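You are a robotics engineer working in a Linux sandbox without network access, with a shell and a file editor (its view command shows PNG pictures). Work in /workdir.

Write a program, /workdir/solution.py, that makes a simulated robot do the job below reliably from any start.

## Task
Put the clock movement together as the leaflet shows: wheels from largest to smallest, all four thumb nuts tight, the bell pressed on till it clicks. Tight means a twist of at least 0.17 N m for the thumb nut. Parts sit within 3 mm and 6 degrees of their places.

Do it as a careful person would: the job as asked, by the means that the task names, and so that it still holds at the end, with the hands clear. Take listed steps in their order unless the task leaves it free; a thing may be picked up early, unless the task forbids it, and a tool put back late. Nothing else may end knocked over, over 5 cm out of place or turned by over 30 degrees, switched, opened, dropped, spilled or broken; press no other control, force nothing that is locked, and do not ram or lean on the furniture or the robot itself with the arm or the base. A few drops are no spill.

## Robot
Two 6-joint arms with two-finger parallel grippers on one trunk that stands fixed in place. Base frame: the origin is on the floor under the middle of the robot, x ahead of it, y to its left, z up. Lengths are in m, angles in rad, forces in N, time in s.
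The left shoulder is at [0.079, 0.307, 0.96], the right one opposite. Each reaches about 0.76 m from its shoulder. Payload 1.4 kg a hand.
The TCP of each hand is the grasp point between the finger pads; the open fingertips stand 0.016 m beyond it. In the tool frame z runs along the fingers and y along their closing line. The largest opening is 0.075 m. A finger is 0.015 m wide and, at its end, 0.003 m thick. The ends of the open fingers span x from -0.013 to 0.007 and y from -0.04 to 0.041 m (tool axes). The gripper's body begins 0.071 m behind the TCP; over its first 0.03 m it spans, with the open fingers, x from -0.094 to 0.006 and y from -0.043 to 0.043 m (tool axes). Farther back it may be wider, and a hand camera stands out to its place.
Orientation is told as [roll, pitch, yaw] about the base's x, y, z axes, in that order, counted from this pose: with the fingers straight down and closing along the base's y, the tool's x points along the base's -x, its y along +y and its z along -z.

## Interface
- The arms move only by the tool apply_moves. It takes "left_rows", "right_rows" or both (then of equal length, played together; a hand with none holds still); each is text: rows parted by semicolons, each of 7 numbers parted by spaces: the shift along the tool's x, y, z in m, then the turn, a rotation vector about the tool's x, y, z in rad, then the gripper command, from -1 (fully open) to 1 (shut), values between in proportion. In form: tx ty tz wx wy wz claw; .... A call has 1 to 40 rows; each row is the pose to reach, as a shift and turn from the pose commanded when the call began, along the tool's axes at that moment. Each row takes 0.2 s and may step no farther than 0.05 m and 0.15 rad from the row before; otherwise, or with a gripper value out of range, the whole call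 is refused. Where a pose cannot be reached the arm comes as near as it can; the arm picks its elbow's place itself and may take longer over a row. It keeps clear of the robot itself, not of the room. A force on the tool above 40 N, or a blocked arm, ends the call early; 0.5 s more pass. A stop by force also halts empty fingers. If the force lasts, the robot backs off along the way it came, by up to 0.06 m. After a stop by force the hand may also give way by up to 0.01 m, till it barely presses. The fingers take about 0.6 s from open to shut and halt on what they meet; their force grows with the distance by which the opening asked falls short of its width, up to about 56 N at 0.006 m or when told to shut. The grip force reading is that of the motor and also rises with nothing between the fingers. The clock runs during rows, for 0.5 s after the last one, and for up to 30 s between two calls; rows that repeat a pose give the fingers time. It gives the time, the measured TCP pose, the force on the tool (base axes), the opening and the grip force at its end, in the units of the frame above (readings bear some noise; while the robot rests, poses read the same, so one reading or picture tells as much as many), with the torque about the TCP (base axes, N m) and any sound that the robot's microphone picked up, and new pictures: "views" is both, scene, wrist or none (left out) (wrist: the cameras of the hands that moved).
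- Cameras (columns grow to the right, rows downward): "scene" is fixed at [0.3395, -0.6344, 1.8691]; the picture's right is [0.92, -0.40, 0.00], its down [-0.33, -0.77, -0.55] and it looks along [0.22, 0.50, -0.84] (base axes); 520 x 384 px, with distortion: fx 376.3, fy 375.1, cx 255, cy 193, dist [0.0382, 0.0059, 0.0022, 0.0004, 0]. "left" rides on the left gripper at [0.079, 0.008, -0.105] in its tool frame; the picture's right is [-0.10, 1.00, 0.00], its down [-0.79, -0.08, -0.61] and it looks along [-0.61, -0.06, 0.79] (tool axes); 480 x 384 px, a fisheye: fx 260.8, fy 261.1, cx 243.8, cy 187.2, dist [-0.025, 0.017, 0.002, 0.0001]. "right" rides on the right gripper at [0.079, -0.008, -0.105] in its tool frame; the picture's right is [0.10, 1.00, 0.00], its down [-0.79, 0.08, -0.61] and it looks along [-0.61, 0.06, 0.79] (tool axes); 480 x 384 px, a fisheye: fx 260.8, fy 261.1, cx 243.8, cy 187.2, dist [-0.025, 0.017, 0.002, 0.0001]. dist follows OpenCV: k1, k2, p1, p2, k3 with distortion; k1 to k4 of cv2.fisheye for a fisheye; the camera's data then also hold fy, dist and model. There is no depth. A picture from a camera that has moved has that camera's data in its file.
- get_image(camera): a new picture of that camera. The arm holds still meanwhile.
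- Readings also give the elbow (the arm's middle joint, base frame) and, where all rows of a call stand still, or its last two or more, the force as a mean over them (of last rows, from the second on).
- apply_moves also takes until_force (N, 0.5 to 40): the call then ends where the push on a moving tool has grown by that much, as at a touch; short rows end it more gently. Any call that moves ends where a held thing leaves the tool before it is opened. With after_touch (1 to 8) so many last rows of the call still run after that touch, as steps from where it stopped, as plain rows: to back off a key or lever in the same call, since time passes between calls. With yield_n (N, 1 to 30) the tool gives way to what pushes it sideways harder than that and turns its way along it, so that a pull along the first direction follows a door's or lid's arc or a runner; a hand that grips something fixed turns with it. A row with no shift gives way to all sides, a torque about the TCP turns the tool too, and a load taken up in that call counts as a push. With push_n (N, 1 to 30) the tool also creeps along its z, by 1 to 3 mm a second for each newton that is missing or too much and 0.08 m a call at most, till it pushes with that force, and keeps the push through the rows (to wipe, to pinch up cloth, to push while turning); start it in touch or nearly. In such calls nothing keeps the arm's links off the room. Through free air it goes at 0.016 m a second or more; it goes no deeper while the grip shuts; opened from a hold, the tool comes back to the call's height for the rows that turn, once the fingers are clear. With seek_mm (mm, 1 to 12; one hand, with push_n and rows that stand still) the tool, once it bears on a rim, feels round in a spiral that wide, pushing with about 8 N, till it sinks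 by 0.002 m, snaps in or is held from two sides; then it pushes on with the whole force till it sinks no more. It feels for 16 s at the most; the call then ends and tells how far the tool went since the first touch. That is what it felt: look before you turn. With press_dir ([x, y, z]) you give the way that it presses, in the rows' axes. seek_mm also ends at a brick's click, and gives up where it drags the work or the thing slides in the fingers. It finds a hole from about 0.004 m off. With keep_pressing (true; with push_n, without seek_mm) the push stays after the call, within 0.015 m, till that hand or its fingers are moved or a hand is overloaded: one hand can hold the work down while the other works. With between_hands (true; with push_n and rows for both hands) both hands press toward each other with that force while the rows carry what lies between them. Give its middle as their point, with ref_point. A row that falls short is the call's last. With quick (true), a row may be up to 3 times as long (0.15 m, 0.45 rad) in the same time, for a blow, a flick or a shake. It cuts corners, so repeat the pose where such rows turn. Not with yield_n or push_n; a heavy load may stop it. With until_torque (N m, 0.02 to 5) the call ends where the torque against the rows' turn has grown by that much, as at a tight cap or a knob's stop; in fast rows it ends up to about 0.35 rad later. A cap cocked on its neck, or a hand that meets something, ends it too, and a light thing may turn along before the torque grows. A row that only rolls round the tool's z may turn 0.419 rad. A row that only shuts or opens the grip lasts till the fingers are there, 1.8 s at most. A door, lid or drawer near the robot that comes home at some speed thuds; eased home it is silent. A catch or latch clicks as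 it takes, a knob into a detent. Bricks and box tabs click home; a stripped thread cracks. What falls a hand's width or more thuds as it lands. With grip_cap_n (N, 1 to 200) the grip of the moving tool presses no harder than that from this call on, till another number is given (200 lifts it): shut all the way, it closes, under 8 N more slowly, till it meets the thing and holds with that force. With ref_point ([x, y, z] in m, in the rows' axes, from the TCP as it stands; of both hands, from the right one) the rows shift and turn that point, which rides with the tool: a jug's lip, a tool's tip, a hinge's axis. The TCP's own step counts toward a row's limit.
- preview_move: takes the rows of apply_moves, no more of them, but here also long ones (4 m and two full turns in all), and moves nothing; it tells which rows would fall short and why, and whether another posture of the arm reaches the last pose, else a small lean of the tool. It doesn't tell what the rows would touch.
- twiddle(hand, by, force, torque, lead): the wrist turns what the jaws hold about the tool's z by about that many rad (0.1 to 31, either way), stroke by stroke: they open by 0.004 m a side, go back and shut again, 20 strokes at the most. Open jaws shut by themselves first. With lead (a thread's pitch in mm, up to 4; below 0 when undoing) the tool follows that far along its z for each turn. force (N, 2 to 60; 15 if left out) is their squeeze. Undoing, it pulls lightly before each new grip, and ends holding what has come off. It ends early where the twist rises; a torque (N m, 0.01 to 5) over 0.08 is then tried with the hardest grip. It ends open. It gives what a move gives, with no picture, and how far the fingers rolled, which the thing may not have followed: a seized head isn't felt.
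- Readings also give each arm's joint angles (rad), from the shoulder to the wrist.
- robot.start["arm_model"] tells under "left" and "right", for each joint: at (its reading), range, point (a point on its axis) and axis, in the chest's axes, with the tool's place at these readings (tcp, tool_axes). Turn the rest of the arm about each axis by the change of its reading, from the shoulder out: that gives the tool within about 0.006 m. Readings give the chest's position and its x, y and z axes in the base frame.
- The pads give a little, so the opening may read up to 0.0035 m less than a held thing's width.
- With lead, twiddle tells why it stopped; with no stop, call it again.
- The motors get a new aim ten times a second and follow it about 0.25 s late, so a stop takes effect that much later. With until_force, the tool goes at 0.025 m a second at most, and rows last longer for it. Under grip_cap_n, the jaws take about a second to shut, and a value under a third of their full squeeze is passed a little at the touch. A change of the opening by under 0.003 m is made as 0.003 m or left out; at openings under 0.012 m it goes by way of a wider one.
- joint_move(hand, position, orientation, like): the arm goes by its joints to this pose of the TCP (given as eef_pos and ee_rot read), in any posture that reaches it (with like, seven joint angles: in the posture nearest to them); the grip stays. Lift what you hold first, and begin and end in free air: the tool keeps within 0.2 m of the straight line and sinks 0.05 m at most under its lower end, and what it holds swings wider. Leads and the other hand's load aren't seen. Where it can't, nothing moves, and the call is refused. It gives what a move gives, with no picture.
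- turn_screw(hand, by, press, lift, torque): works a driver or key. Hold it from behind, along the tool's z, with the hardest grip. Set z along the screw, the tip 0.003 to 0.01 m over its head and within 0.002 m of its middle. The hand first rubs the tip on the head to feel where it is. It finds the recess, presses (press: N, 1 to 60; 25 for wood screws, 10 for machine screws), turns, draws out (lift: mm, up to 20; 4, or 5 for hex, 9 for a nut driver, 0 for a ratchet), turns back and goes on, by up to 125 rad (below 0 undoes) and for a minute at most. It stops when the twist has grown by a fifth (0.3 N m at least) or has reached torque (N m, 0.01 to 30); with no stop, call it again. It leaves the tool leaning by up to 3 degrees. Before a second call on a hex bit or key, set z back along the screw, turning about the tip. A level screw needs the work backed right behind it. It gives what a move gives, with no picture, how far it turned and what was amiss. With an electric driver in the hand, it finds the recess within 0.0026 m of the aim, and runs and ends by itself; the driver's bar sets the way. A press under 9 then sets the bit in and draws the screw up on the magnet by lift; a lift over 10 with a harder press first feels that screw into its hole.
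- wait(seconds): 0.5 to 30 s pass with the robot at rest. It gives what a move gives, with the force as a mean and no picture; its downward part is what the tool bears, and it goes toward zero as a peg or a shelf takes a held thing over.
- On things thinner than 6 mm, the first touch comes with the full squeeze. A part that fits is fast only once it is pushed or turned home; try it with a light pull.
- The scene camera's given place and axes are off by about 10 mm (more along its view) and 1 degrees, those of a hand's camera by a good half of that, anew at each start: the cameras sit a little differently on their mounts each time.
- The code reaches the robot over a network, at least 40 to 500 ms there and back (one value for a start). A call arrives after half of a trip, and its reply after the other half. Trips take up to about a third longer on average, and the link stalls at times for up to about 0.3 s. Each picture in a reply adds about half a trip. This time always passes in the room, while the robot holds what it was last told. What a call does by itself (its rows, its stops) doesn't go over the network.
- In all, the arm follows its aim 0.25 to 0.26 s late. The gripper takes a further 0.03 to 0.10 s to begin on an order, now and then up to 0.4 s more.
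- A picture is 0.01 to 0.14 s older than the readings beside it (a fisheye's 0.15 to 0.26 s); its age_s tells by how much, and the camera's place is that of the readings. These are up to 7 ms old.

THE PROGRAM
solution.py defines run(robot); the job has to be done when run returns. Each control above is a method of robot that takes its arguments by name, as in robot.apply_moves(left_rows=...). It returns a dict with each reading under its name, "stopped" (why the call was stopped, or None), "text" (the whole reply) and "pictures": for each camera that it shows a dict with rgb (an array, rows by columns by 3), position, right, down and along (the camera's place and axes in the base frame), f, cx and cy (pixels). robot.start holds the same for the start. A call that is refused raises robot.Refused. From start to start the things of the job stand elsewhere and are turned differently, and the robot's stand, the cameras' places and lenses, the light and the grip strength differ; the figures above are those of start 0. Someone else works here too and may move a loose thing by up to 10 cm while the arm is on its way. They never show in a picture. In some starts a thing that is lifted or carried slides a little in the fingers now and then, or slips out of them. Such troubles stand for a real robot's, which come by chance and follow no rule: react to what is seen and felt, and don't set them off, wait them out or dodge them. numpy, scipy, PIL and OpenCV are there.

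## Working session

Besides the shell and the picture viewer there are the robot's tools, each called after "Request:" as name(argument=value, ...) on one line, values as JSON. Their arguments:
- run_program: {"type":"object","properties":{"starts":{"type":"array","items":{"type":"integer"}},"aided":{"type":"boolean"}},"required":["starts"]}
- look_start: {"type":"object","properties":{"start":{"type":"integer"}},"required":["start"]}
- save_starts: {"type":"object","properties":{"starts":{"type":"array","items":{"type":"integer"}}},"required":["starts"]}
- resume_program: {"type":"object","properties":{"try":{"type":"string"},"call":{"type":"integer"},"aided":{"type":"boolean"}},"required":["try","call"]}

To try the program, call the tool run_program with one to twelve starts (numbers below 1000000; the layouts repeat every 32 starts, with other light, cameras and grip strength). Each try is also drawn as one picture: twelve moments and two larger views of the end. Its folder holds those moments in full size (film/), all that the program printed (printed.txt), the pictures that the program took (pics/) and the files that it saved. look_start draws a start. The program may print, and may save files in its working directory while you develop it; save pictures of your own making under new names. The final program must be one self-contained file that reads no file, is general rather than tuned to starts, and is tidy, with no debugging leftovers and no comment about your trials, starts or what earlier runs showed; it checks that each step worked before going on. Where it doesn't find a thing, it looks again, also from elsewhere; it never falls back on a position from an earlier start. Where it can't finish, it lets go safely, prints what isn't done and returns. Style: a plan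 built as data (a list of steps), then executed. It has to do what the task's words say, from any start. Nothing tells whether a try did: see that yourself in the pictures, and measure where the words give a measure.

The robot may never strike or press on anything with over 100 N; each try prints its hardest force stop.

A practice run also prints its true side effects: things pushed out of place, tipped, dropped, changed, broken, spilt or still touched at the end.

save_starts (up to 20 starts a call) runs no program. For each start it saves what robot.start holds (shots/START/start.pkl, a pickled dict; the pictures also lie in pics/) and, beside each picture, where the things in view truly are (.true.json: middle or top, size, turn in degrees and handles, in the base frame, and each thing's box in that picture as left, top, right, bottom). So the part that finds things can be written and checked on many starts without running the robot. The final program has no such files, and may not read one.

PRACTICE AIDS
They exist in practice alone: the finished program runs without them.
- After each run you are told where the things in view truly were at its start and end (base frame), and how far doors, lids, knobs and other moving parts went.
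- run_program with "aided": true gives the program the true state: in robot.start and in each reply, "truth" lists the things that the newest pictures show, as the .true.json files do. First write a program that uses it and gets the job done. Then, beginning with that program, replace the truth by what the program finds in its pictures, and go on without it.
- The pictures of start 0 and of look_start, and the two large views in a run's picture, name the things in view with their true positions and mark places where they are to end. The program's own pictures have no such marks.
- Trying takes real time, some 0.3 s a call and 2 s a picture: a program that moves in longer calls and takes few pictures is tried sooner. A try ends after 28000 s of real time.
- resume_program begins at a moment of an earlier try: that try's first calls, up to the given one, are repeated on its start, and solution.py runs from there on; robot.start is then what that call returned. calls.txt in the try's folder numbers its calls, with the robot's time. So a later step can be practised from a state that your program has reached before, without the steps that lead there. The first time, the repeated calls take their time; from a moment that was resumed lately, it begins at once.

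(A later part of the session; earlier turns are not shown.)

```bash
cd /workdir; wc -l src/*; ls dev | head -80; ls runs | tail -20
```

```text
  124 src/10_math.py
  237 src/20_shapes.py
  186 src/30_vision.py
  156 src/40_belief.py
   80 src/45_sight.py
  182 src/50_arm.py
  117 src/55_find.py
  141 src/60_bench.py
  102 src/65_stance.py
  245 src/70_handle.py
  135 src/75_slide.py
  209 src/78_assemble.py
   59 src/80_plan.py
 1973 total
arm0.py
ba0.py
ba1.py
ba2.py
ba3.py
build.sh
cam.py
core.py
crop.py
data.py
e1.py
e2.py
e3.py
e4.py
e5.py
explib.py
f1.py
fit0.py
kin.py
kin0.py
lay.py
mk.sh
mock.py
mock2.py
mont.py
par.sh
plot.py
s1.py
s10.py
s11.py
s12.py
s13.py
s14.py
s15.py
s16.py
s17.py
s18.py
s19.py
s2.py
s20.py
s21.py
s3.py
s4.py
s5.py
s6.py
s7.py
s8.py
s9.py
t1.py
t2.py
t3.py
t4.py
t5.py
t6.py
t7.py
t8.py
t9.py
u1.py
u2.py
u3.py
u4.py
u5.py
v1.py
viz.py
x1.py
x2.py
x3.py
x4.py
x5.py
x6.py
x7.py
x8.py
x9.py
xdev.py
xlib.py
xlog.py
017_start10
017_start12
017_start15
017_start19
017_start2
017_start20
017_start26
017_start29
017_start3
017_start6
017_start7
018_start32
018_start34
018_start35
018_start42
018_start51
018_start52
019_start65
019_start84
019_start87
```

```bash
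cd /workdir; cat src/10_math.py src/20_shapes.py
```

```text
"""Puts the clock movement together.

The hand cameras fit outline models of the parts to their pictures. One Kalman filter holds the places of the parts
together with the errors of the arms' joint readings, so every move is aimed at what was last seen.
"""
import math
from dataclasses import dataclass, field
from functools import lru_cache
from itertools import groupby, takewhile

import cv2
import numpy as np
from scipy.spatial.transform import Rotation

MM = 0.001
DEG = math.pi / 180
BENCH = 0.76
UP = np.array([0.0, 0.0, 1.0])


class Trouble(Exception):
    """A step did not work."""


# ---------------------------------------------------------------- poses (4 x 4 matrices)

def spin(vector):
    return cv2.Rodrigues(np.asarray(vector, float))[0]


def pose(place=(0, 0, 0), axes=None):
    out = np.eye(4)
    out[:3, 3] = place
    if axes is not None:
        out[:3, :3] = axes
    return out


def upright(x, y, z, yaw=0.0):
    return pose((x, y, z), spin(UP * yaw))


def inverse(a):
    return pose(-a[:3, :3].T @ a[:3, 3], a[:3, :3].T)


def nudged(a, step):
    """The pose after a shift and a turn along its own axes."""
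    return a @ pose(step[:3], spin(step[3:]))


def step_between(a, b):
    turn = a[:3, :3].T @ b[:3, :3]
    sine = np.array([turn[2, 1] - turn[1, 2], turn[0, 2] - turn[2, 0], turn[1, 0] - turn[0, 1]]) / 2
    small = np.trace(turn) > 2.9999
    return np.r_[a[:3, :3].T @ (b[:3, 3] - a[:3, 3]), sine if small else Rotation.from_matrix(turn).as_rotvec()]


def shifted(a, by):
    return pose(a[:3, 3] + by, a[:3, :3])


def carried(a, points):
    return points @ a[:3, :3].T + a[:3, 3]


def yaw_of(a):
    return math.atan2(a[1, 0], a[0, 0])


def wrapped(angle, period=2 * math.pi):
    return (angle + period / 2) % period - period / 2


def unit(vectors):
    return vectors / (np.linalg.norm(vectors, axis=-1, keepdims=True) + 1e-12)


def spread(flat, height, lean, yaw):
    """Standard deviations of a pose, given in mm and degrees."""
    return np.array([flat * MM, flat * MM, height * MM, lean * DEG, lean * DEG, yaw * DEG])


# ---------------------------------------------------------------- the arms' kinematics

DOWN = np.diag([-1.0, 1.0, -1.0])
SHOULDER = {'left': np.array([0.06, 0.3, 0.96]), 'right': np.array([0.06, -0.3, 0.96])}
JOINT_AXES = np.array([[0, 0, 1], [0, 1, 0], [0, 1, 0], [0, 1, 0], [1, 0, 0], [0, 0, 1]], float)
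LINKS = np.array([[0.02, 0, 0], [0, 0, 0.264], [-0.06, 0, 0.245], [0, 0, 0.074], [0, 0, 0], [0.044, 0, 0.1663]])
JOINT_LOW = np.array([-2.58, -1.536, 0.035, -1.536, -1.536, -2.059])
JOINT_HIGH = np.array([2.58, 2.059, 3.054, 1.536, 1.536, 2.059])


def tool_pose(side, joints):
    place, axes = SHOULDER[side], np.eye(3)
    for angle, axis, link in zip(joints, JOINT_AXES, LINKS):
        axes = axes @ spin(axis * angle)
        place = place + axes @ link
    return pose(place, axes)


def joints_for(side, tool):
    """The joint angles for a tool pose, and the length by which the arm could stretch farther."""
    axes = tool[:3, :3]
    wrist = tool[:3, 3] - axes @ LINKS[5] - SHOULDER[side]
    swing = math.atan2(wrist[1], wrist[0])
    local = spin(-UP * swing) @ axes
    pitch = math.atan2(local[0, 2], local[2, 2]) % (2 * math.pi)
    out = math.hypot(wrist[0], wrist[1]) - LINKS[0, 0] - LINKS[3, 2] * math.sin(pitch)
    rise = wrist[2] - LINKS[3, 2] * math.cos(pitch)
    upper, fore, span = LINKS[1, 2], math.hypot(LINKS[2, 0], LINKS[2, 2]), math.hypot(out, rise)
    bend = math.acos(min(1, max(-1, (span ** 2 - upper ** 2 - fore ** 2) / (2 * upper * fore))))
    shoulder = math.atan2(out, rise) - math.atan2(fore * math.sin(bend), upper + fore * math.cos(bend))
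    elbow = bend + math.atan2(-LINKS[2, 0], LINKS[2, 2])
    joints = [swing, shoulder, elbow, pitch - shoulder - elbow, -math.asin(min(1, max(-1, local[1, 2]))),
              math.atan2(local[1, 0], local[1, 1])]
    return np.array(joints), upper + fore - span


def hand_pose(place, heading, tilt):
    """The tool at a place, its fingers closing level and leaning from straight down toward the heading."""
    return pose(place, spin(UP * heading) @ spin((0, -tilt, 0)) @ DOWN)


# ---------------------------------------------------------------- shapes of the things (mm, from the middle of the foot)

# How the inside of an edge differs from its outside, as weights on the logarithms of red, green and blue, and on yellowness.
DARK, SOOT, GREY, BLUE, BRASS, MIRROR, YELLOW, GREEN, COPPER, PALE, ANY = range(11)
TONES = np.array([[-.5, -.4, -.1, 0], [-.9, 0, .25, 0], [-.8, 0, .9, 0], [0, -1, 1, 0], [.2, .7, -.8, 0], [.35, 1.15, -2, 0],
                  [0, 0, 0, 1], [-1, .7, .1, 0], [.4, -.4, -.6, 0], [-.2, .4, .3, 0]], np.float32)


@dataclass
class Edge:
    points: np.ndarray
    along: np.ndarray
    inward: np.ndarray
    tone: int
    weight: float = 1.0
    bulge: float = 0.0
    facing: int = 0
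    drop: float = 0.0
    slack: float = 0.3


@dataclass
class Solid:
    """An upright cylinder (depth None) or box."""
    radius: float
    low: float
    high: float
    at: tuple = (0, 0)
    depth: float = None

    def beside(self, points):
        x, y = points[..., 0] / MM - self.at[0], points[..., 1] / MM - self.at[1]
        return (np.hypot(x, y) - self.radius if self.depth is None else np.maximum(abs(x) - self.radius, abs(y) - self.depth)) * MM

    def distance(self, points):
        return np.maximum(self.beside(points), np.maximum(self.low * MM - points[..., 2], points[..., 2] - self.high * MM))

    def hides(self, eye, points):
        start, way = points / MM - [*self.at, 0], (eye - points) / MM + 1e-9
        ends = [((self.low - start[:, 2]) / way[:, 2], (self.high - start[:, 2]) / way[:, 2])]
        if self.depth is None:
            a, b = (way[:, :2] ** 2).sum(1), (way[:, :2] * start[:, :2]).sum(1)
            root = np.sqrt(np.maximum(0, b * b - a * ((start[:, :2] ** 2).sum(1) - self.radius ** 2)))
            ends.append(((-b - root) / a, (-b + root) / a))
        else:
            ends += [((-half - start[:, k]) / way[:, k], (half - start[:, k]) / way[:, k])
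                     for k, half in enumerate((self.radius, self.depth))]
        enter, leave = np.min(ends, 1).max(0).clip(0), np.max(ends, 1).min(0).clip(None, 1)
        return (leave - enter) * np.linalg.norm(way, axis=1) > 1.0


class Drawers:
    """All that lies behind the plane x = 0, and upright ridges that cover the columns of knobs in front of it."""
    PITCH, KNOB_RADIUS, KNOB_LENGTH = 178, 16, 27

    def distance(self, points):
        x, y, _ = np.moveaxis(points / MM, -1, 0)
        return np.minimum(-x, np.maximum(abs(wrapped(y, self.PITCH)) - self.KNOB_RADIUS, -x - self.KNOB_LENGTH)) * MM

    @staticmethod
    def hides(_, points):
        return np.zeros(len(points), bool)


def ring(radius, z, tone, at=(0, 0), weight=1.0, hollow=False, facing=0):
    """A level circle; with facing 1 only the half toward the eye counts, with -1 only the other."""
    count = int(np.clip(radius * 2.4, 8, 40))
    angles = np.arange(count) * 2 * math.pi / count
    out = np.c_[np.cos(angles), np.sin(angles), np.zeros(count)]
    return [Edge(out * radius + [*at, z], np.cross(UP, out) * 2 * math.pi * radius / count, out if hollow else -out, tone, weight,
                 facing=facing)]


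def line(a, b, inward, tone, weight=1.0, bulge=0.0, pitch=6):
    a, b = np.array(a, float), np.array(b, float)
    count = max(1, round(np.linalg.norm(b - a) / pitch))
    points = a + (b - a) * ((np.arange(count) + 0.5) / count)[:, None]
    return [Edge(points, np.tile((b - a) / count, (count, 1)), np.tile(inward, (count, 1)), tone, weight, bulge)]


def oblong(half_x, half_y, z, tone, at=(0, 0), hollow=False, drop=0.0, slack=0.3):
    """A level rectangle; where its side face shows, the outline lies lower by the drop."""
    corners = np.array([[1, 1, 0], [-1, 1, 0], [-1, -1, 0], [1, -1, 0]]) * [half_x, half_y, 0] + [*at, z]
    sides = []
    for a, b in zip(corners, np.roll(corners, -1, 0)):
        way = unit(b - a)
        sides += line(a + 2 * way, b - 2 * way, np.cross(UP, way) * (-1 if hollow else 1), tone)
    return [Edge(*(np.vstack([getattr(side, name) for side in sides]) for name in ('points', 'along', 'inward')), tone, drop=drop, slack=slack)]


def rod(radius, low, high, tone, at=(0, 0), weight=1.0):
    """The two outlines of an upright cylinder; where they lie depends on the view."""
    left, right = (line((*at, low), (*at, high), np.array([side, 0, 0]), tone, pitch=4.5)[0] for side in (1, -1))
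    return [Edge(*(np.vstack([getattr(left, name), getattr(right, name)]) for name in ('points', 'along', 'inward')),
                 tone, weight, radius)]


def ball(radius, z, tone, at=(0, 0), weight=1.0):
    """The outline of a ball: a circle that faces the eye."""
    edge = ring(radius, z, tone)[0]
    return [Edge(np.tile([*at, z], (len(edge.points), 1)), edge.along, edge.inward, tone, weight, -radius)]


class Shape:
    """A fit counts if the share of the edges is in view, within the range, and if it reaches the score it needs."""

    def __init__(self, edges, solids, round_=True, needs=0.47, share=0.25, range_=None):
        self.edges, self.solids, self.round, self.needs, self.share = edges, solids, round_, needs, share
        self.range = range_ or (0.36 if round_ else 0.45)
        self.points, self.along = (np.vstack([getattr(edge, name) for edge in edges]) * MM for name in ('points', 'along'))
        self.inward = np.vstack([edge.inward for edge in edges]).astype(float)
        self.group = np.concatenate([[k] * len(edge.points) for k, edge in enumerate(edges)])
        self.tone, self.weight, self.bulge, self.facing, self.drop = (
            np.array([getattr(edge, name) for edge in edges])[self.group] for name in ('tone', 'weight', 'bulge', 'facing', 'drop'))

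    def seen_from(self, eye):
        """Points on the edges, the ways along and inward from them, and which of them are hidden by the thing itself."""
        along, inward = self.along.copy(), self.inward.copy()
        view = unit(eye - self.points)
        side = unit(np.cross(UP, view))
        over = np.cross(view, side)
        curved, balls = self.bulge != 0, self.bulge < 0
        inward[curved] = (side * inward[:, :1] + over * inward[:, 1:2])[curved]
        along[balls] = (side * along[:, :1] + over * along[:, 1:2])[balls]
        away = (inward * view).sum(1)
        points = self.points - (inward * abs(self.bulge)[:, None] + UP * (self.drop * (away < 0))[:, None]) * MM
        return points, along, inward, self.hides(eye, points) | (self.facing * away > 0)

    def hides(self, eye, points):
        return np.any([solid.hides(eye, points) for solid in self.solids] + [np.zeros(len(points), bool)], 0)

    def distance(self, points):
        return np.min([solid.distance(points) for solid in self.solids], 0)


PLATE_TOP, PIN_TOP, STUD_TOP = 31, 64.5, 87
WHEEL_HEIGHT, HUB_RADIUS, PILLAR_HEIGHT, NUT_HEIGHT, NUT_RADIUS = 40, 7.1, 42, 14, 12.6
FRONT_SHEET, POST_TOP, POST_RADIUS, POST_PIN_TOP, BELL_HEIGHT = 3, 23, 6.5, 33, 28
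FRONT_SEAT, FRONT_TOP, THREAD_START, BELL_SEAT = 73, 76, 82, 85
BAIZE, REST_HEIGHT = 8, 10
STUDS = [(60, 39), (-60, 39), (-60, -39), (60, -39)]
PINS = [(-35.9, -2), (-4.35, 10.6), (18.25, -9.7), (39.05, 6.5)]
WHEEL_PEGS = [(-28.1, 30.4), (-105.2, 30.4), (44.8, 30.4), (107.9, 30.4)]
PILLAR_PEGS = [(-85.1, -37.6), (-29.1, -37.6), (26.9, -37.6), (82.9, -37.6)]


def wheel(radius, z, tone, edges=(), solids=()):
    top = ring(HUB_RADIUS, WHEEL_HEIGHT, GREY) + ring(1.6, WHEEL_HEIGHT, DARK, weight=3)
    return Shape(top + ring(radius, z, tone) + list(edges),
                 [Solid(HUB_RADIUS - 1.2, 0, WHEEL_HEIGHT - 0.2), Solid(radius - 1, z - 3, z - 0.3), *solids])


def label(y, z):
    """A drawer's label, on the plane x = 0."""
    edge, stand = oblong(10, 15, 0, PALE)[0], np.array([[0, 0, 1], [0, 1, 0], [1, 0, 0]])
    return Edge(edge.points @ stand + [0, y, z], edge.along @ stand, edge.inward @ stand, PALE)


def sheet(z):
    """The outlines of the front plate and of its two windows. The glint on their bevels shifts them in a picture."""
    windows = [edge for x in (-32.3, 32.3) for edge in oblong(24.7, 28.2, z, MIRROR, (x, 0), True, FRONT_SHEET, 0.8)]
    return oblong(72.5, 51.4, z, MIRROR, drop=FRONT_SHEET, slack=0.8) + windows


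def stacked(shape, x, y, z):
    return [Solid(part.radius, part.low + z, part.high + z, (part.at[0] + x, part.at[1] + y), part.depth) for part in shape.solids]


FOOT = ring(6.4, 1.6, DARK, facing=1)
BACK_PLATE = Shape(
    oblong(72.3, 51.5, PLATE_TOP, BRASS)
    + [edge for at in STUDS for edge in rod(3.05, 75, 84, GREY, at, 1.5) + ring(3.05, 74.2, GREY, at, 0.7, facing=1)
       + ring(2.6, 87.7, GREY, at, 0.7, facing=-1) + rod(2.5, PLATE_TOP + 2, 72, ANY, at, 0.2)]
    + [edge for at in PINS for edge in ball(2.05, 65.1, GREY, at, 1.2)],
    [Solid(82, 0, 24, depth=60), Solid(71.8, 0, PLATE_TOP - 0.3, depth=51)]
    + [Solid(2.2, 0, STUD_TOP, at) for at in STUDS] + [Solid(1.2, 0, PIN_TOP - 2, at) for at in PINS], False)
FRONT_PLATE = Shape(
    sheet(FRONT_SHEET) + [edge for at in STUDS for edge in ring(2.9, FRONT_SHEET, DARK, at)]
    + rod(POST_RADIUS, FRONT_SHEET + 2, POST_TOP - 1, ANY, weight=0.4) + ball(2.5, 32.5, GREY),
    [Solid(71.5, 0, FRONT_SHEET - 0.3, (0, y), 11) for y in (-39.7, 39.7)]
    + [Solid(6.5, 0, FRONT_SHEET - 0.3, (x, 0), 28) for x in (-65, 0, 65)]
    + [Solid(POST_RADIUS - 0.5, 0, POST_TOP), Solid(1.8, 0, POST_PIN_TOP - 3)], False)
TRAY = Shape(oblong(123.1, 54.7, BAIZE, GREEN), [Solid(130, 0, BAIZE - 0.3, depth=62)], False, 0.6)
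REST = Shape([edge for x in (-35, 35) for edge in oblong(5, 56, REST_HEIGHT, PALE, (x, 0), drop=REST_HEIGHT)],
             [Solid(4.5, 0, REST_HEIGHT - 0.3, (x, 0), 56) for x in (-35, 35)] + [Solid(30, 0, 5, depth=6)], False)
CHEST = Shape([label(y, z) for y in np.arange(-2, 3) * Drawers.PITCH for z in (95, 209)], [Drawers()], False,
              share=0.12, range_=1.0)
WHEELS = [wheel(25.4, 4.6, BRASS, ring(21.7, 17.2, BRASS), [Solid(21.2, 0, 16.9)]),
          wheel(23, 20.1, BRASS, ring(15.6, 20.1, BRASS, hollow=True)),
          wheel(18.3, 23.1, BRASS, ring(12, 23.1, BRASS, hollow=True) + FOOT),
          wheel(13.2, 27.4, GREY, ring(8.7, 27.4, GREY, hollow=True, weight=0.5) + FOOT)]
PILLAR = Shape(ring(7.8, 42.3, BLUE, facing=-1) + ring(3.25, 41, DARK) + ring(7.6, 0.5, DARK, facing=1)
               + rod(5.7, 10, 14, DARK) + rod(6.6, 19, 23, DARK) + rod(5.7, 28, 32, DARK),
               [Solid(5.3, 0, 40.5), Solid(7.2, 0, 3), Solid(7.2, 38, 40.5)])
NUT = Shape(ring(NUT_RADIUS, NUT_HEIGHT, GREY) + ring(2.6, NUT_HEIGHT, DARK, weight=2.5),
            [Solid(NUT_RADIUS - 0.5, 0, NUT_HEIGHT - 0.2)], needs=0.42, range_=0.42)
BELL = Shape(ring(21.8, 0.7, COPPER) + ring(7.5, 25.4, ANY, weight=0.5), [Solid(21, 1, 4), Solid(17, 0, 10), Solid(6, 0, BELL_HEIGHT - 3.5)],
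             range_=0.42)
MOVEMENT = Shape(
    oblong(72.3, 51.5, PLATE_TOP, BRASS) + sheet(FRONT_TOP) + ball(2.5, FRONT_SEAT + 32.5, GREY)
    + [edge for at in PINS for edge in ring(HUB_RADIUS, PLATE_TOP + WHEEL_HEIGHT, GREY, at)]
    + [edge for at in STUDS for edge in rod(3.05, 78, 85, GREY, at, 1.5) + ring(2.6, 87.7, GREY, at, 0.7, facing=-1)
       + rod(5.7, 41, 45, BLUE, at) + rod(6.6, 50, 54, BLUE, at) + ring(7.8, 31.5, BLUE, at, facing=1)],
    BACK_PLATE.solids + stacked(FRONT_PLATE, 0, 0, FRONT_SEAT) + [Solid(5.2, PLATE_TOP, FRONT_SEAT, at) for at in STUDS]
    + [solid for shape, at in zip(WHEELS, PINS) for solid in stacked(shape, *at, PLATE_TOP)], False, 0.42)

# A finger's outline in the tool frame, y counted from its pad: the back edge, the end, then the outer edge.
FINGER = np.array([[-62.5, 3, -50], [-9.1, -0.2, 12.4], [5.3, 0.15, 16], [5.4, 2.85, 16], [6.2, 7.5, -12.1], [6.3, 23.4, -50]])
FINGER_PARTS = [np.vstack([FINGER[1:5], [[-30, 1, -12], [6.2, 0, -12]]]),
                np.vstack([FINGER[[0, 4, 5]], [[-30, 1, -12], [6.2, 0, -12], [6.3, 2, -62], [6.3, 24, -62]]])]


@lru_cache
def hand_points(opening):
    """Points on the fingers, on the gripper's body and round the camera, in the tool frame."""
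    finger = []
    for z in (16, 12, 8, 4, 0, -5, -10, -16, -23, -31, -40, -50, -60):
        rear, thick = np.interp(z, (-60, 12.4, 16), (-71, -9.1, 3)), np.interp(z, (-60, -50, -12, 16), (24, 23.4, 7.5, 2.9))
        for part in np.linspace(0, 1, 3 + int((6 - rear) / 5)):
            finger += [(6 + (rear - 6) * part, y, z) for y in (0, thick + (3 - thick) * part)]
    finger = np.array(finger) + [0, opening / MM / 2, 0]
    body = [(x, y, z) for x in np.linspace(-94, 6, 8) for y in np.linspace(-43, 43, 7) for z in (-71, -115)]
    camera = [(79 + x, y, -105 + z) for x in (-22, 0, 22) for y in (-30, -10, 10, 30) for z in (-22, 0, 16)]
    return np.vstack([finger, finger * [1, -1, 1], body, camera]) * MM


def fingers(opening):
    edges = []
    for side in (1, -1):
        corners = (FINGER + [0, opening / MM / 2, 0]) * [1, side, 1]
        parts = [(0.25, 0.95, (1, side, -1)), (0.1, 0.9, (0, side, -1)), (0.1, 0.9, (-1, 0, -1)),
                 (0.05, 0.95, (0, -side, 0)), (0.05, 0.75, (0, -side, 0))]
        for a, b, (first, last, inward) in zip(corners, corners[1:], parts):
            edges += line(a + (b - a) * first, a + (b - a) * last, unit(np.array(inward, float)), SOOT, pitch=4)
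    return Shape(edges, [], False)
```

```bash
cd /workdir; cat src/30_vision.py src/40_belief.py src/45_sight.py
```

```text
# ---------------------------------------------------------------- fitting shapes to pictures

@dataclass
class Fit:
    """Where a shape lies in a camera's frame, and what its edges alone tell about a further step from there."""
    pose: np.ndarray
    information: np.ndarray
    pull: np.ndarray
    score: float
    shown: float
    detail: dict = field(default_factory=dict)
    good: bool = False


class Picture:
    EDGE = 0.03

    def __init__(self, data):
        self.focal, self.centre = np.array([data['f'], data['fy']]), np.array([data['cx'], data['cy']])
        self.bend = np.array(data['dist'])
        self.rgb = np.asarray(data['rgb'], np.float32)
        self.size = np.array(self.rgb.shape[1::-1])
        soft = cv2.GaussianBlur(self.rgb, (0, 0), 0.6) + 0.2 * np.median(self.rgb[10:160].mean(2)) + 3
        yellow = 1.5 * (soft[..., 1] - soft[..., 2]) / cv2.GaussianBlur(soft.mean(2), (0, 0), 1.3)
        self.colours = np.dstack([np.log(soft), yellow]).astype(np.float32)
        self.blind = np.zeros(self.rgb.shape[:2], np.uint8)
        self.slopes = {}

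    def pixels(self, points):
        radius = np.hypot(points[..., 0], points[..., 1]) + 1e-12
        angle = np.arctan2(radius, points[..., 2])
        scale = angle * np.polyval([*self.bend[::-1], 1], angle * angle) / radius
        return points[..., :2] * scale[..., None] * self.focal + self.centre

    def cover(self, points):
        """Marks the hull of these points as hidden."""
        hull = cv2.convexHull(self.pixels(points).clip(-2000, 2000).round().astype(np.int32))
        cv2.fillConvexPoly(self.blind, hull, 1)
        cv2.polylines(self.blind, [hull], True, 1, 4)

    def shows(self, pixels):
        inside = ((pixels > 3) & (pixels < self.size - 4)).all(-1)
        at = (pixels * inside[..., None]).round().astype(int)
        return inside & (self.blind[at[..., 1], at[..., 0]] == 0)

    def slope(self, blur):
        """The gradient of the colours, by rows, columns, direction and colour."""
        if blur not in self.slopes:
            soft = cv2.GaussianBlur(self.colours, (0, 0), blur)
            self.slopes[blur] = np.stack([cv2.Sobel(soft, cv2.CV_32F, *order) for order in ((1, 0), (0, 1))], 2) * (blur + 1) / 16
        return self.slopes[blur]

    @staticmethod
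    def toned(rise, tones):
        signed = (rise * TONES[np.minimum(tones, ANY - 1)]).sum(-1)
        return np.where(tones == ANY, np.linalg.norm(rise[..., :3], axis=-1) * 0.5, signed)

    def trace(self, shape, at, screens):
        """The shape's edges in the picture: where they are, how they run and how a step of the shape moves them."""
        eye = inverse(at)[:3, 3]
        points, along, inward, hidden = shape.seen_from(eye)
        seen = carried(at, points)
        for other, place in screens:
            local = inverse(place)
            hidden |= other.hides(local[:3, 3], carried(local, seen))
        pixels = self.pixels(seen)
        moves = np.stack([(self.pixels(seen + 1e-5 * axis) - pixels) / 1e-5 for axis in at[:3, :3].T], -1)
        along = np.einsum('nij,nj->ni', moves, along)
        normal = unit(along[:, ::-1] * [1, -1])
        normal *= np.sign(np.einsum('ni,nij,nj->n', normal, moves, inward))[:, None]
        moves = np.concatenate([moves, np.cross(points[:, None], moves)], -1)
        weight = shape.weight * (~hidden & self.shows(pixels)) * np.minimum(1, np.linalg.norm(along, axis=1) / 2 + 0.3)
        return pixels, along, normal, moves, weight

    def edges_near(self, pixels, along, normal, tones, reach):
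        """For each point the way along its normal to the best edge of its tone, and that edge's strength."""
        ways = np.arange(-reach - 1.5, reach + 1.6, 0.5)
        grid = (pixels[:, None, None] + np.linspace(-0.4, 0.4, 5)[:, None, None] * along[:, None, None]
                + ways[:, None] * normal[:, None, None]).reshape(-1, len(ways), 2).astype(np.float32)
        values = cv2.remap(self.colours, grid, None, cv2.INTER_CUBIC, borderMode=cv2.BORDER_REPLICATE)
        values = values.reshape(len(pixels), 5, len(ways), -1).mean(1)
        rise, ways = self.toned(values[:, 4:] - values[:, :-4], tones[:, None]) / 2, ways[2:-2]
        before, here, after = rise[:, :-2], rise[:, 1:-1], rise[:, 2:]
        worth = np.where((here >= before) & (here > after), here, 0).clip(0) * np.exp(-(ways[1:-1] / reach) ** 2)
        best = (np.arange(len(pixels)), worth.argmax(1))
        fine = (before[best] - after[best]) / np.minimum(before[best] - 2 * here[best] + after[best], -1e-6) / 4
        return ways[1:-1][best[1]] + fine.clip(-0.25, 0.25), np.where(worth[best] > 0, here[best], 0)

    def guesses(self, shape, at, covariance, screens):
        """The steps, among many that the covariance allows, after which the shape lies best on edges."""
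        pixels, _, normal, moves, weight = self.trace(shape, at, screens)
        use = np.flatnonzero(weight > 0)
        if len(use) < 6:
            return [np.zeros(6)]
        use = use[::max(1, len(use) // 70)]
        root = np.linalg.cholesky(covariance)
        across = np.einsum('ni,nij->nj', normal[use], moves[use]) @ root
        _, sizes, axes = np.linalg.svd(across / math.sqrt(len(use)), full_matrices=False)
        if sizes[0] < 0.7:
            return [np.zeros(6)]
        blur = 1.0 if sizes[0] < 4 or shape.round else 2.0
        while True:
            ticks = [np.arange(-count, count + 1) * blur / size for size in sizes[:4] for count in [int(3 * size / blur)]]
            if np.prod([len(tick) for tick in ticks]) < 30000:
                break
            blur += 0.5
        tries = np.stack(np.meshgrid(*ticks), -1).reshape(-1, 4)
        tries = tries[(tries ** 2).sum(1) < 11]
        steps = tries @ axes[:4] @ root.T
        where = (pixels[use] + np.einsum('nij,kj->kni', moves[use], steps)).round().astype(int).clip(0, self.size - 1)
        rise = np.einsum('knic,ni->knc', self.slope(blur)[where[..., 1], where[..., 0]], normal[use].astype(np.float32))
        strength = self.toned(rise, shape.tone[use]).clip(0) * (self.blind[where[..., 1], where[..., 0]] == 0)
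        scores = (strength / (strength + 1.5 * self.EDGE)) @ weight[use] / weight[use].sum() - 0.004 * (tries ** 2).sum(1)
        found = []
        while len(found) < 4 and scores.max() > (0.75 * found[0][0] if found else -1):
            best = scores.argmax()
            found.append((scores[best], steps[best]))
            scores[np.linalg.norm((tries - tries[best]) * sizes[:4], axis=1) < 2.5 * blur] = -2
        return [step for _, step in found]

    def refine(self, shape, expected, covariance, step, screens, reaches):
        groups = np.eye(len(shape.edges))[shape.group]
        belief = np.diag(np.r_[np.zeros(6), [edge.slack ** -2 for edge in shape.edges]])
        prior = np.linalg.inv(covariance)
        for reach in reaches:
            at = nudged(expected, step)
            pixels, along, normal, moves, weight = self.trace(shape, at, screens)
            way, strength = self.edges_near(pixels, along, normal, shape.tone, reach)
            sure = strength ** 2 / (strength ** 2 + self.EDGE ** 2)
            rows = np.hstack([np.einsum('ni,nij->nj', normal, moves), groups])
            miss = way
            for _ in range(3):
                trust = 2.5 * weight * sure / (1 + (miss / (reach / 3)) ** 2)
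                information, pull = rows.T @ (rows * trust[:, None]) + belief, rows.T @ (trust * way)
                whole = information.copy()
                whole[:6, :6] += prior
                change = np.linalg.solve(whole, pull - np.r_[prior @ step, np.zeros(len(shape.edges))])
                miss = way - rows @ change
            step = step + change[:6]
        coupling = information[:6, 6:] @ np.linalg.inv(information[6:, 6:])
        agrees = sure * np.exp(-(miss / 1.0) ** 2)
        return Fit(at, information[:6, :6] - coupling @ information[6:, :6], pull[:6] - coupling @ pull[6:],
                   (agrees @ weight) / (weight.sum() + 2), weight.sum() / shape.weight.sum(),
                   dict(pixels=pixels, normal=normal, moves=moves, weight=weight, way=way, trust=trust, agrees=agrees,
                        surprise=step @ prior @ step))

    def fit(self, shape, expected, covariance, screens=()):
        covariance = covariance + np.eye(6) * 1e-10
        reaches = (3, 2, 2) if shape.round else (6, 4, 3, 2, 2)
        fits = [self.refine(shape, expected, covariance, step, screens, reaches)
                for step in self.guesses(shape, expected, covariance, screens)]
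        return max(fits, key=lambda fit: fit.score - 0.004 * fit.detail['surprise'])

    def level_edges(self, camera, grid, tone):
        """On a level grid of points: the way in which the tone rises, of length near 1 at an edge, and what is in view."""
        pixels = self.pixels(carried(inverse(camera), grid)).astype(np.float32)
        shown = self.shows(pixels).astype(np.float32)
        level = cv2.GaussianBlur(cv2.remap(self.colours, pixels, None, cv2.INTER_LINEAR) @ TONES[tone], (0, 0), 0.8)
        rise = np.dstack(np.gradient(level))
        return np.dstack([rise / (np.linalg.norm(rise, axis=2, keepdims=True) + self.EDGE), np.ones_like(shown)]) * shown[..., None]

    def scan(self, camera, shape, middle, reach, count):
        """Upright poses round a middle at which the shape's level edges lie best on edges, each with its score."""
        pitch = (1.5 if shape.round else 3.5) * MM
        use = np.flatnonzero((shape.bulge == 0) & (shape.tone != ANY) & (shape.facing == 0))
        border, size = int(np.linalg.norm(shape.points[use, :2], axis=1).max() / pitch) + 2, int(reach / pitch)
        ticks = np.arange(-size - border, size + border + 1) * pitch
        grid = np.dstack([*np.meshgrid(ticks, ticks, indexing='ij'), np.zeros((len(ticks),) * 2)]) + middle
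        kinds = list(zip(shape.points[use, 2], shape.tone[use]))
        edges = {(z, tone): self.level_edges(camera, grid + UP * z, tone).astype(np.float32) for z, tone in set(kinds)}
        yaws, scores = [0.0] if shape.round else np.arange(0, math.pi, 3 * pitch / (border * pitch) / 2), []
        for yaw in yaws:
            cells, inward = (shape.points[use] @ spin(UP * yaw).T / pitch).round().astype(int) + border, shape.inward[use] @ spin(UP * yaw).T
            total = np.zeros((2 * size + 1, 2 * size + 1, 2), np.float32)
            for kind, (row, column, _), way, weight in zip(kinds, cells, inward, shape.weight[use]):
                total += cv2.transform(edges[kind][row:row + len(total), column:column + len(total)],
                                       weight * np.array([[way[0], way[1], 0], [0, 0, 1]]))
            scores.append(total[..., 0] / np.maximum(total[..., 1], 0.75 * shape.weight[use].sum()))
        best, turn, found = np.max(scores, 0), np.argmax(scores, 0), []
        for _ in range(count):
            row, column = np.unravel_index(best.argmax(), best.shape)
            found.append((best[row, column], upright(*grid[row + border, column + border], yaws[turn[row, column]])))
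            cv2.circle(best, (int(column), int(row)), 6, -1, -1)
        return found


# ---------------------------------------------------------------- what is known, and how well

class Unknown:
    """A pose, or six joint offsets, that the filter estimates."""

    def __init__(self, value, slot):
        self.value, self.slot = value, slot

    def moved(self, start, step):
        self.value = start + step if start.ndim == 1 else nudged(start, step)


class Filter:
    def __init__(self):
        self.unknowns, self.covariance = [], np.zeros((0, 0))

    def add(self, value, sigma):
        size = len(self.covariance)
        self.unknowns.append(Unknown(value, slice(size, size + 6)))
        self.covariance = np.pad(self.covariance, (0, 6))
        self.loosen(self.unknowns[-1], sigma)
        return self.unknowns[-1]

    def loosen(self, unknown, sigma):
        self.covariance[unknown.slot, unknown.slot] += np.diag(sigma ** 2) if sigma.ndim == 1 else sigma

    def reset(self, unknown, value, sigma):
        unknown.value = value
        self.covariance[unknown.slot] = self.covariance[:, unknown.slot] = 0
        self.loosen(unknown, sigma)

    def state(self):
        return [unknown.value for unknown in self.unknowns], self.covariance.copy()

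    def restore(self, state):
        self.covariance = state[1].copy()
        for unknown, value in zip(self.unknowns, state[0]):
            unknown.value = value

    def linearise(self, predict, unknowns):
        expected, slopes = predict(), np.zeros((6, len(self.covariance)))
        for unknown in unknowns:
            value = unknown.value
            for k, step in enumerate(np.eye(6) * 1e-5):
                unknown.moved(value, step)
                slopes[:, unknown.slot.start + k] = step_between(expected, predict()) / 1e-5
            unknown.value = value
        return expected, slopes

    def expect(self, predict, unknowns):
        expected, slopes = self.linearise(predict, unknowns)
        return expected, slopes @ self.covariance @ slopes.T

    def absorb(self, predict, unknowns, fit):
        starts, change = [unknown.value for unknown in self.unknowns], np.zeros(len(self.covariance))
        for _ in range(3):
            expected, slopes = self.linearise(predict, unknowns)
            shared = self.covariance @ slopes.T
            gain = shared @ np.linalg.inv(np.eye(6) + fit.information @ slopes @ shared)
            before, change = change, gain @ (fit.pull + fit.information @ (step_between(expected, fit.pose) + slopes @ change))
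            for unknown, start in zip(self.unknowns, starts):
                unknown.moved(start, change[unknown.slot])
            if abs(change - before).max() < 0.005:
                break
        self.covariance -= gain @ fit.information @ shared.T
        self.covariance = (self.covariance + self.covariance.T) / 2


class Thing:
    """A part; its place is counted from what bears it: another thing, an arm, or (None) the base frame."""

    def __init__(self, belief, name, shape, pinch=0.0, width=0.0):
        """The fingertips take it at the height pinch, where it has that width."""
        self.belief, self.name, self.shape, self.pinch, self.width = belief, name, shape, pinch * MM, width * MM
        self.local, self.bearer, self.found = belief.add(np.eye(4), np.zeros(6)), None, False

    def put(self, bearer, local, sigma):
        self.bearer, self.found = bearer, True
        self.belief.reset(self.local, local, sigma)

    def lose(self):
        self.put(None, upright(*self.place[:2], BENCH), np.zeros(6))
        self.found = False

    def doubt(self, flat, height, lean, yaw):
        return spread(flat, height, lean, 0.01 if self.shape.round else yaw)

    @property
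    def known(self):
        return self.found and (self.bearer.known if isinstance(self.bearer, Thing) else True)

    @property
    def pose(self):
        return self.bearer.pose @ self.local.value if self.bearer else self.local.value

    @property
    def place(self):
        return self.pose[:3, 3]

    @property
    def unknowns(self):
        return [self.local] + (self.bearer.unknowns if self.bearer else [])


class Limb:
    """Where a tool and its camera truly are, given the joint readings."""
    PLAY = spread(0.9, 0.9, 0.25, 0.25)

    def __init__(self, belief, side, reply):
        self.belief, self.side = belief, side
        self.offsets = belief.add(np.zeros(6), np.array([0.7, 1.2, 1.4, 2.3, 1.8, 2.5]) * DEG)
        self.play = belief.add(np.eye(4), self.PLAY)
        self.read(reply)
        data = reply['pictures'][side]
        left, _, right = np.linalg.svd(np.array([data['right'], data['down'], data['along']]).T)
        self.mount = belief.add(inverse(tool_pose(side, self.joints)) @ pose(data['position'], left @ right), spread(4, 9, 0.5, 0.5))

    def read(self, reply):
        axes = Rotation.from_euler('xyz', reply[self.side + '_ee_rot']).as_matrix() @ DOWN
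        self.joints = joints_for(self.side, pose(reply[self.side + '_eef_pos'], axes))[0]
        self.reply, self.opening = reply, reply[self.side + '_opening']

    @property
    def pose(self):
        return tool_pose(self.side, self.joints + self.offsets.value) @ self.play.value

    @property
    def unknowns(self):
        return [self.offsets, self.play]

    @property
    def camera(self):
        return self.pose @ self.mount.value

    def fit_mount(self, data):
        """Finds the camera's place on the hand from the outline of the fingers."""
        question = (lambda: inverse(self.mount.value), [self.mount])
        fit = Picture(data).fit(fingers(self.opening), *self.belief.expect(*question))
        if fit.score > 0.55:
            self.belief.absorb(*question, fit)
        return fit.score > 0.55

    def picture(self, data):
        """A new picture, with the hand blanked out."""
        picture, to_camera = Picture(data), inverse(self.mount.value)
        for side in (1, -1):
            for part in FINGER_PARTS:
                picture.cover(carried(to_camera, (part * MM + [0, self.opening / 2, 0]) * [1, side, 1]))
        picture.blind[295:] = 1
        return picture

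    def question(self, thing):
        """The thing's pose in this camera, and the unknowns on which it depends."""
        return lambda: inverse(self.camera) @ thing.pose, list(dict.fromkeys([self.mount, *self.unknowns, *thing.unknowns]))


class Look:
    """One picture of one hand, used to update what is known."""

    def __init__(self, limb, things):
        self.limb, self.belief, self.things, self.joints = limb, limb.belief, things, limb.joints
        self.picture = limb.picture(limb.reply['pictures'][limb.side])
        self.fits, self.later = {}, None
        self.belief.loosen(limb.offsets, np.full(6, 0.03 * DEG))
        self.belief.reset(limb.play, np.eye(4), limb.PLAY)

    def __enter__(self):
        """Takes the limb back to where it was for this picture; the joints' play is found anew with each."""
        self.later, self.limb.joints = self.limb.joints, self.joints
        self.belief.reset(self.limb.play, np.eye(4), self.limb.PLAY)
        return self

    def __exit__(self, *_):
        self.limb.joints = self.later
        self.belief.reset(self.limb.play, np.eye(4), self.limb.PLAY)

    def screens(self, thing):
        """The other things that may stand between the camera and this one."""
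        camera, far = self.limb.camera, self.distance(thing)
        return [(other.shape, inverse(camera) @ other.pose) for other in self.things
                if other is not thing and other.known and self.distance(other) < far + 0.1
                and np.linalg.norm(other.place - thing.place) < 0.25]

    def distance(self, thing):
        return np.linalg.norm(thing.place - self.limb.camera[:3, 3])

    def shown(self, thing):
        """The share of the thing's edges that the picture should show."""
        if not thing.known or self.distance(thing) > thing.shape.range:
            return 0
        at = inverse(self.limb.camera) @ thing.pose
        return self.picture.trace(thing.shape, at, self.screens(thing))[-1].sum() / thing.shape.weight.sum() * (at[2, 3] > 0.02)

    def try_fit(self, thing, doubt=None):
        expected, covariance = self.belief.expect(*self.limb.question(thing))
        if doubt is not None:
            covariance = covariance + (np.diag(doubt ** 2) if doubt.ndim == 1 else doubt)
        fit = self.picture.fit(thing.shape, expected, covariance, self.screens(thing))
        vague = math.sqrt(covariance[0, 0] + covariance[1, 1]) > 4 * MM
        fit.good = fit.score > thing.shape.needs + 0.07 * vague and fit.shown > thing.shape.share * (1 + vague)
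        return fit

    def see(self, thing, doubt=None):
        """Finds the thing where it is expected or, failing that, within the doubt; tells whether it did."""
        self.fits.pop(thing, None)
        if self.shown(thing) < thing.shape.share:
            return False
        fit = self.try_fit(thing)
        if doubt is not None and fit.score < thing.shape.needs + 0.15:
            other = self.try_fit(thing, np.hypot(doubt, spread(2, 3, 1.5, 1) * (not thing.shape.round)))
            if other.good and other.score > fit.score + 0.06:
                fit = other
                self.belief.loosen(thing.local, doubt)
                if not thing.shape.round:
                    self.belief.loosen(self.limb.offsets, np.full(6, 0.5 * DEG))
        self.fits[thing] = fit
        if fit.good:
            self.belief.absorb(*self.limb.question(thing), fit)
        return fit.good

    def see_held(self, thing, anew):
        """Finds how the thing sits in the fingers: anew, or where it has plainly slid along their pads or swung between them."""
        closing = thing.local.value[1, :3]
        slide = np.diag(thing.doubt(0.3, 2, 0.3, 2) ** 2)
        for way in np.r_[np.cross(closing, UP) * 0.7 * MM, 0, 0, 0], np.r_[np.cross(UP * thing.pinch, closing), closing] * 3 * DEG:
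            slide = slide + np.outer(way, way)
        self.fits[thing], other = self.try_fit(thing), self.try_fit(thing, slide)
        if other.score > 0.35 and (anew or other.score > self.fits[thing].score + 0.1):
            self.fits[thing] = other
            self.belief.loosen(thing.local, slide / 4 if anew else slide)
            self.belief.absorb(*self.limb.question(thing), other)

    def saw(self, thing):
        return thing in self.fits and self.fits[thing].good
```

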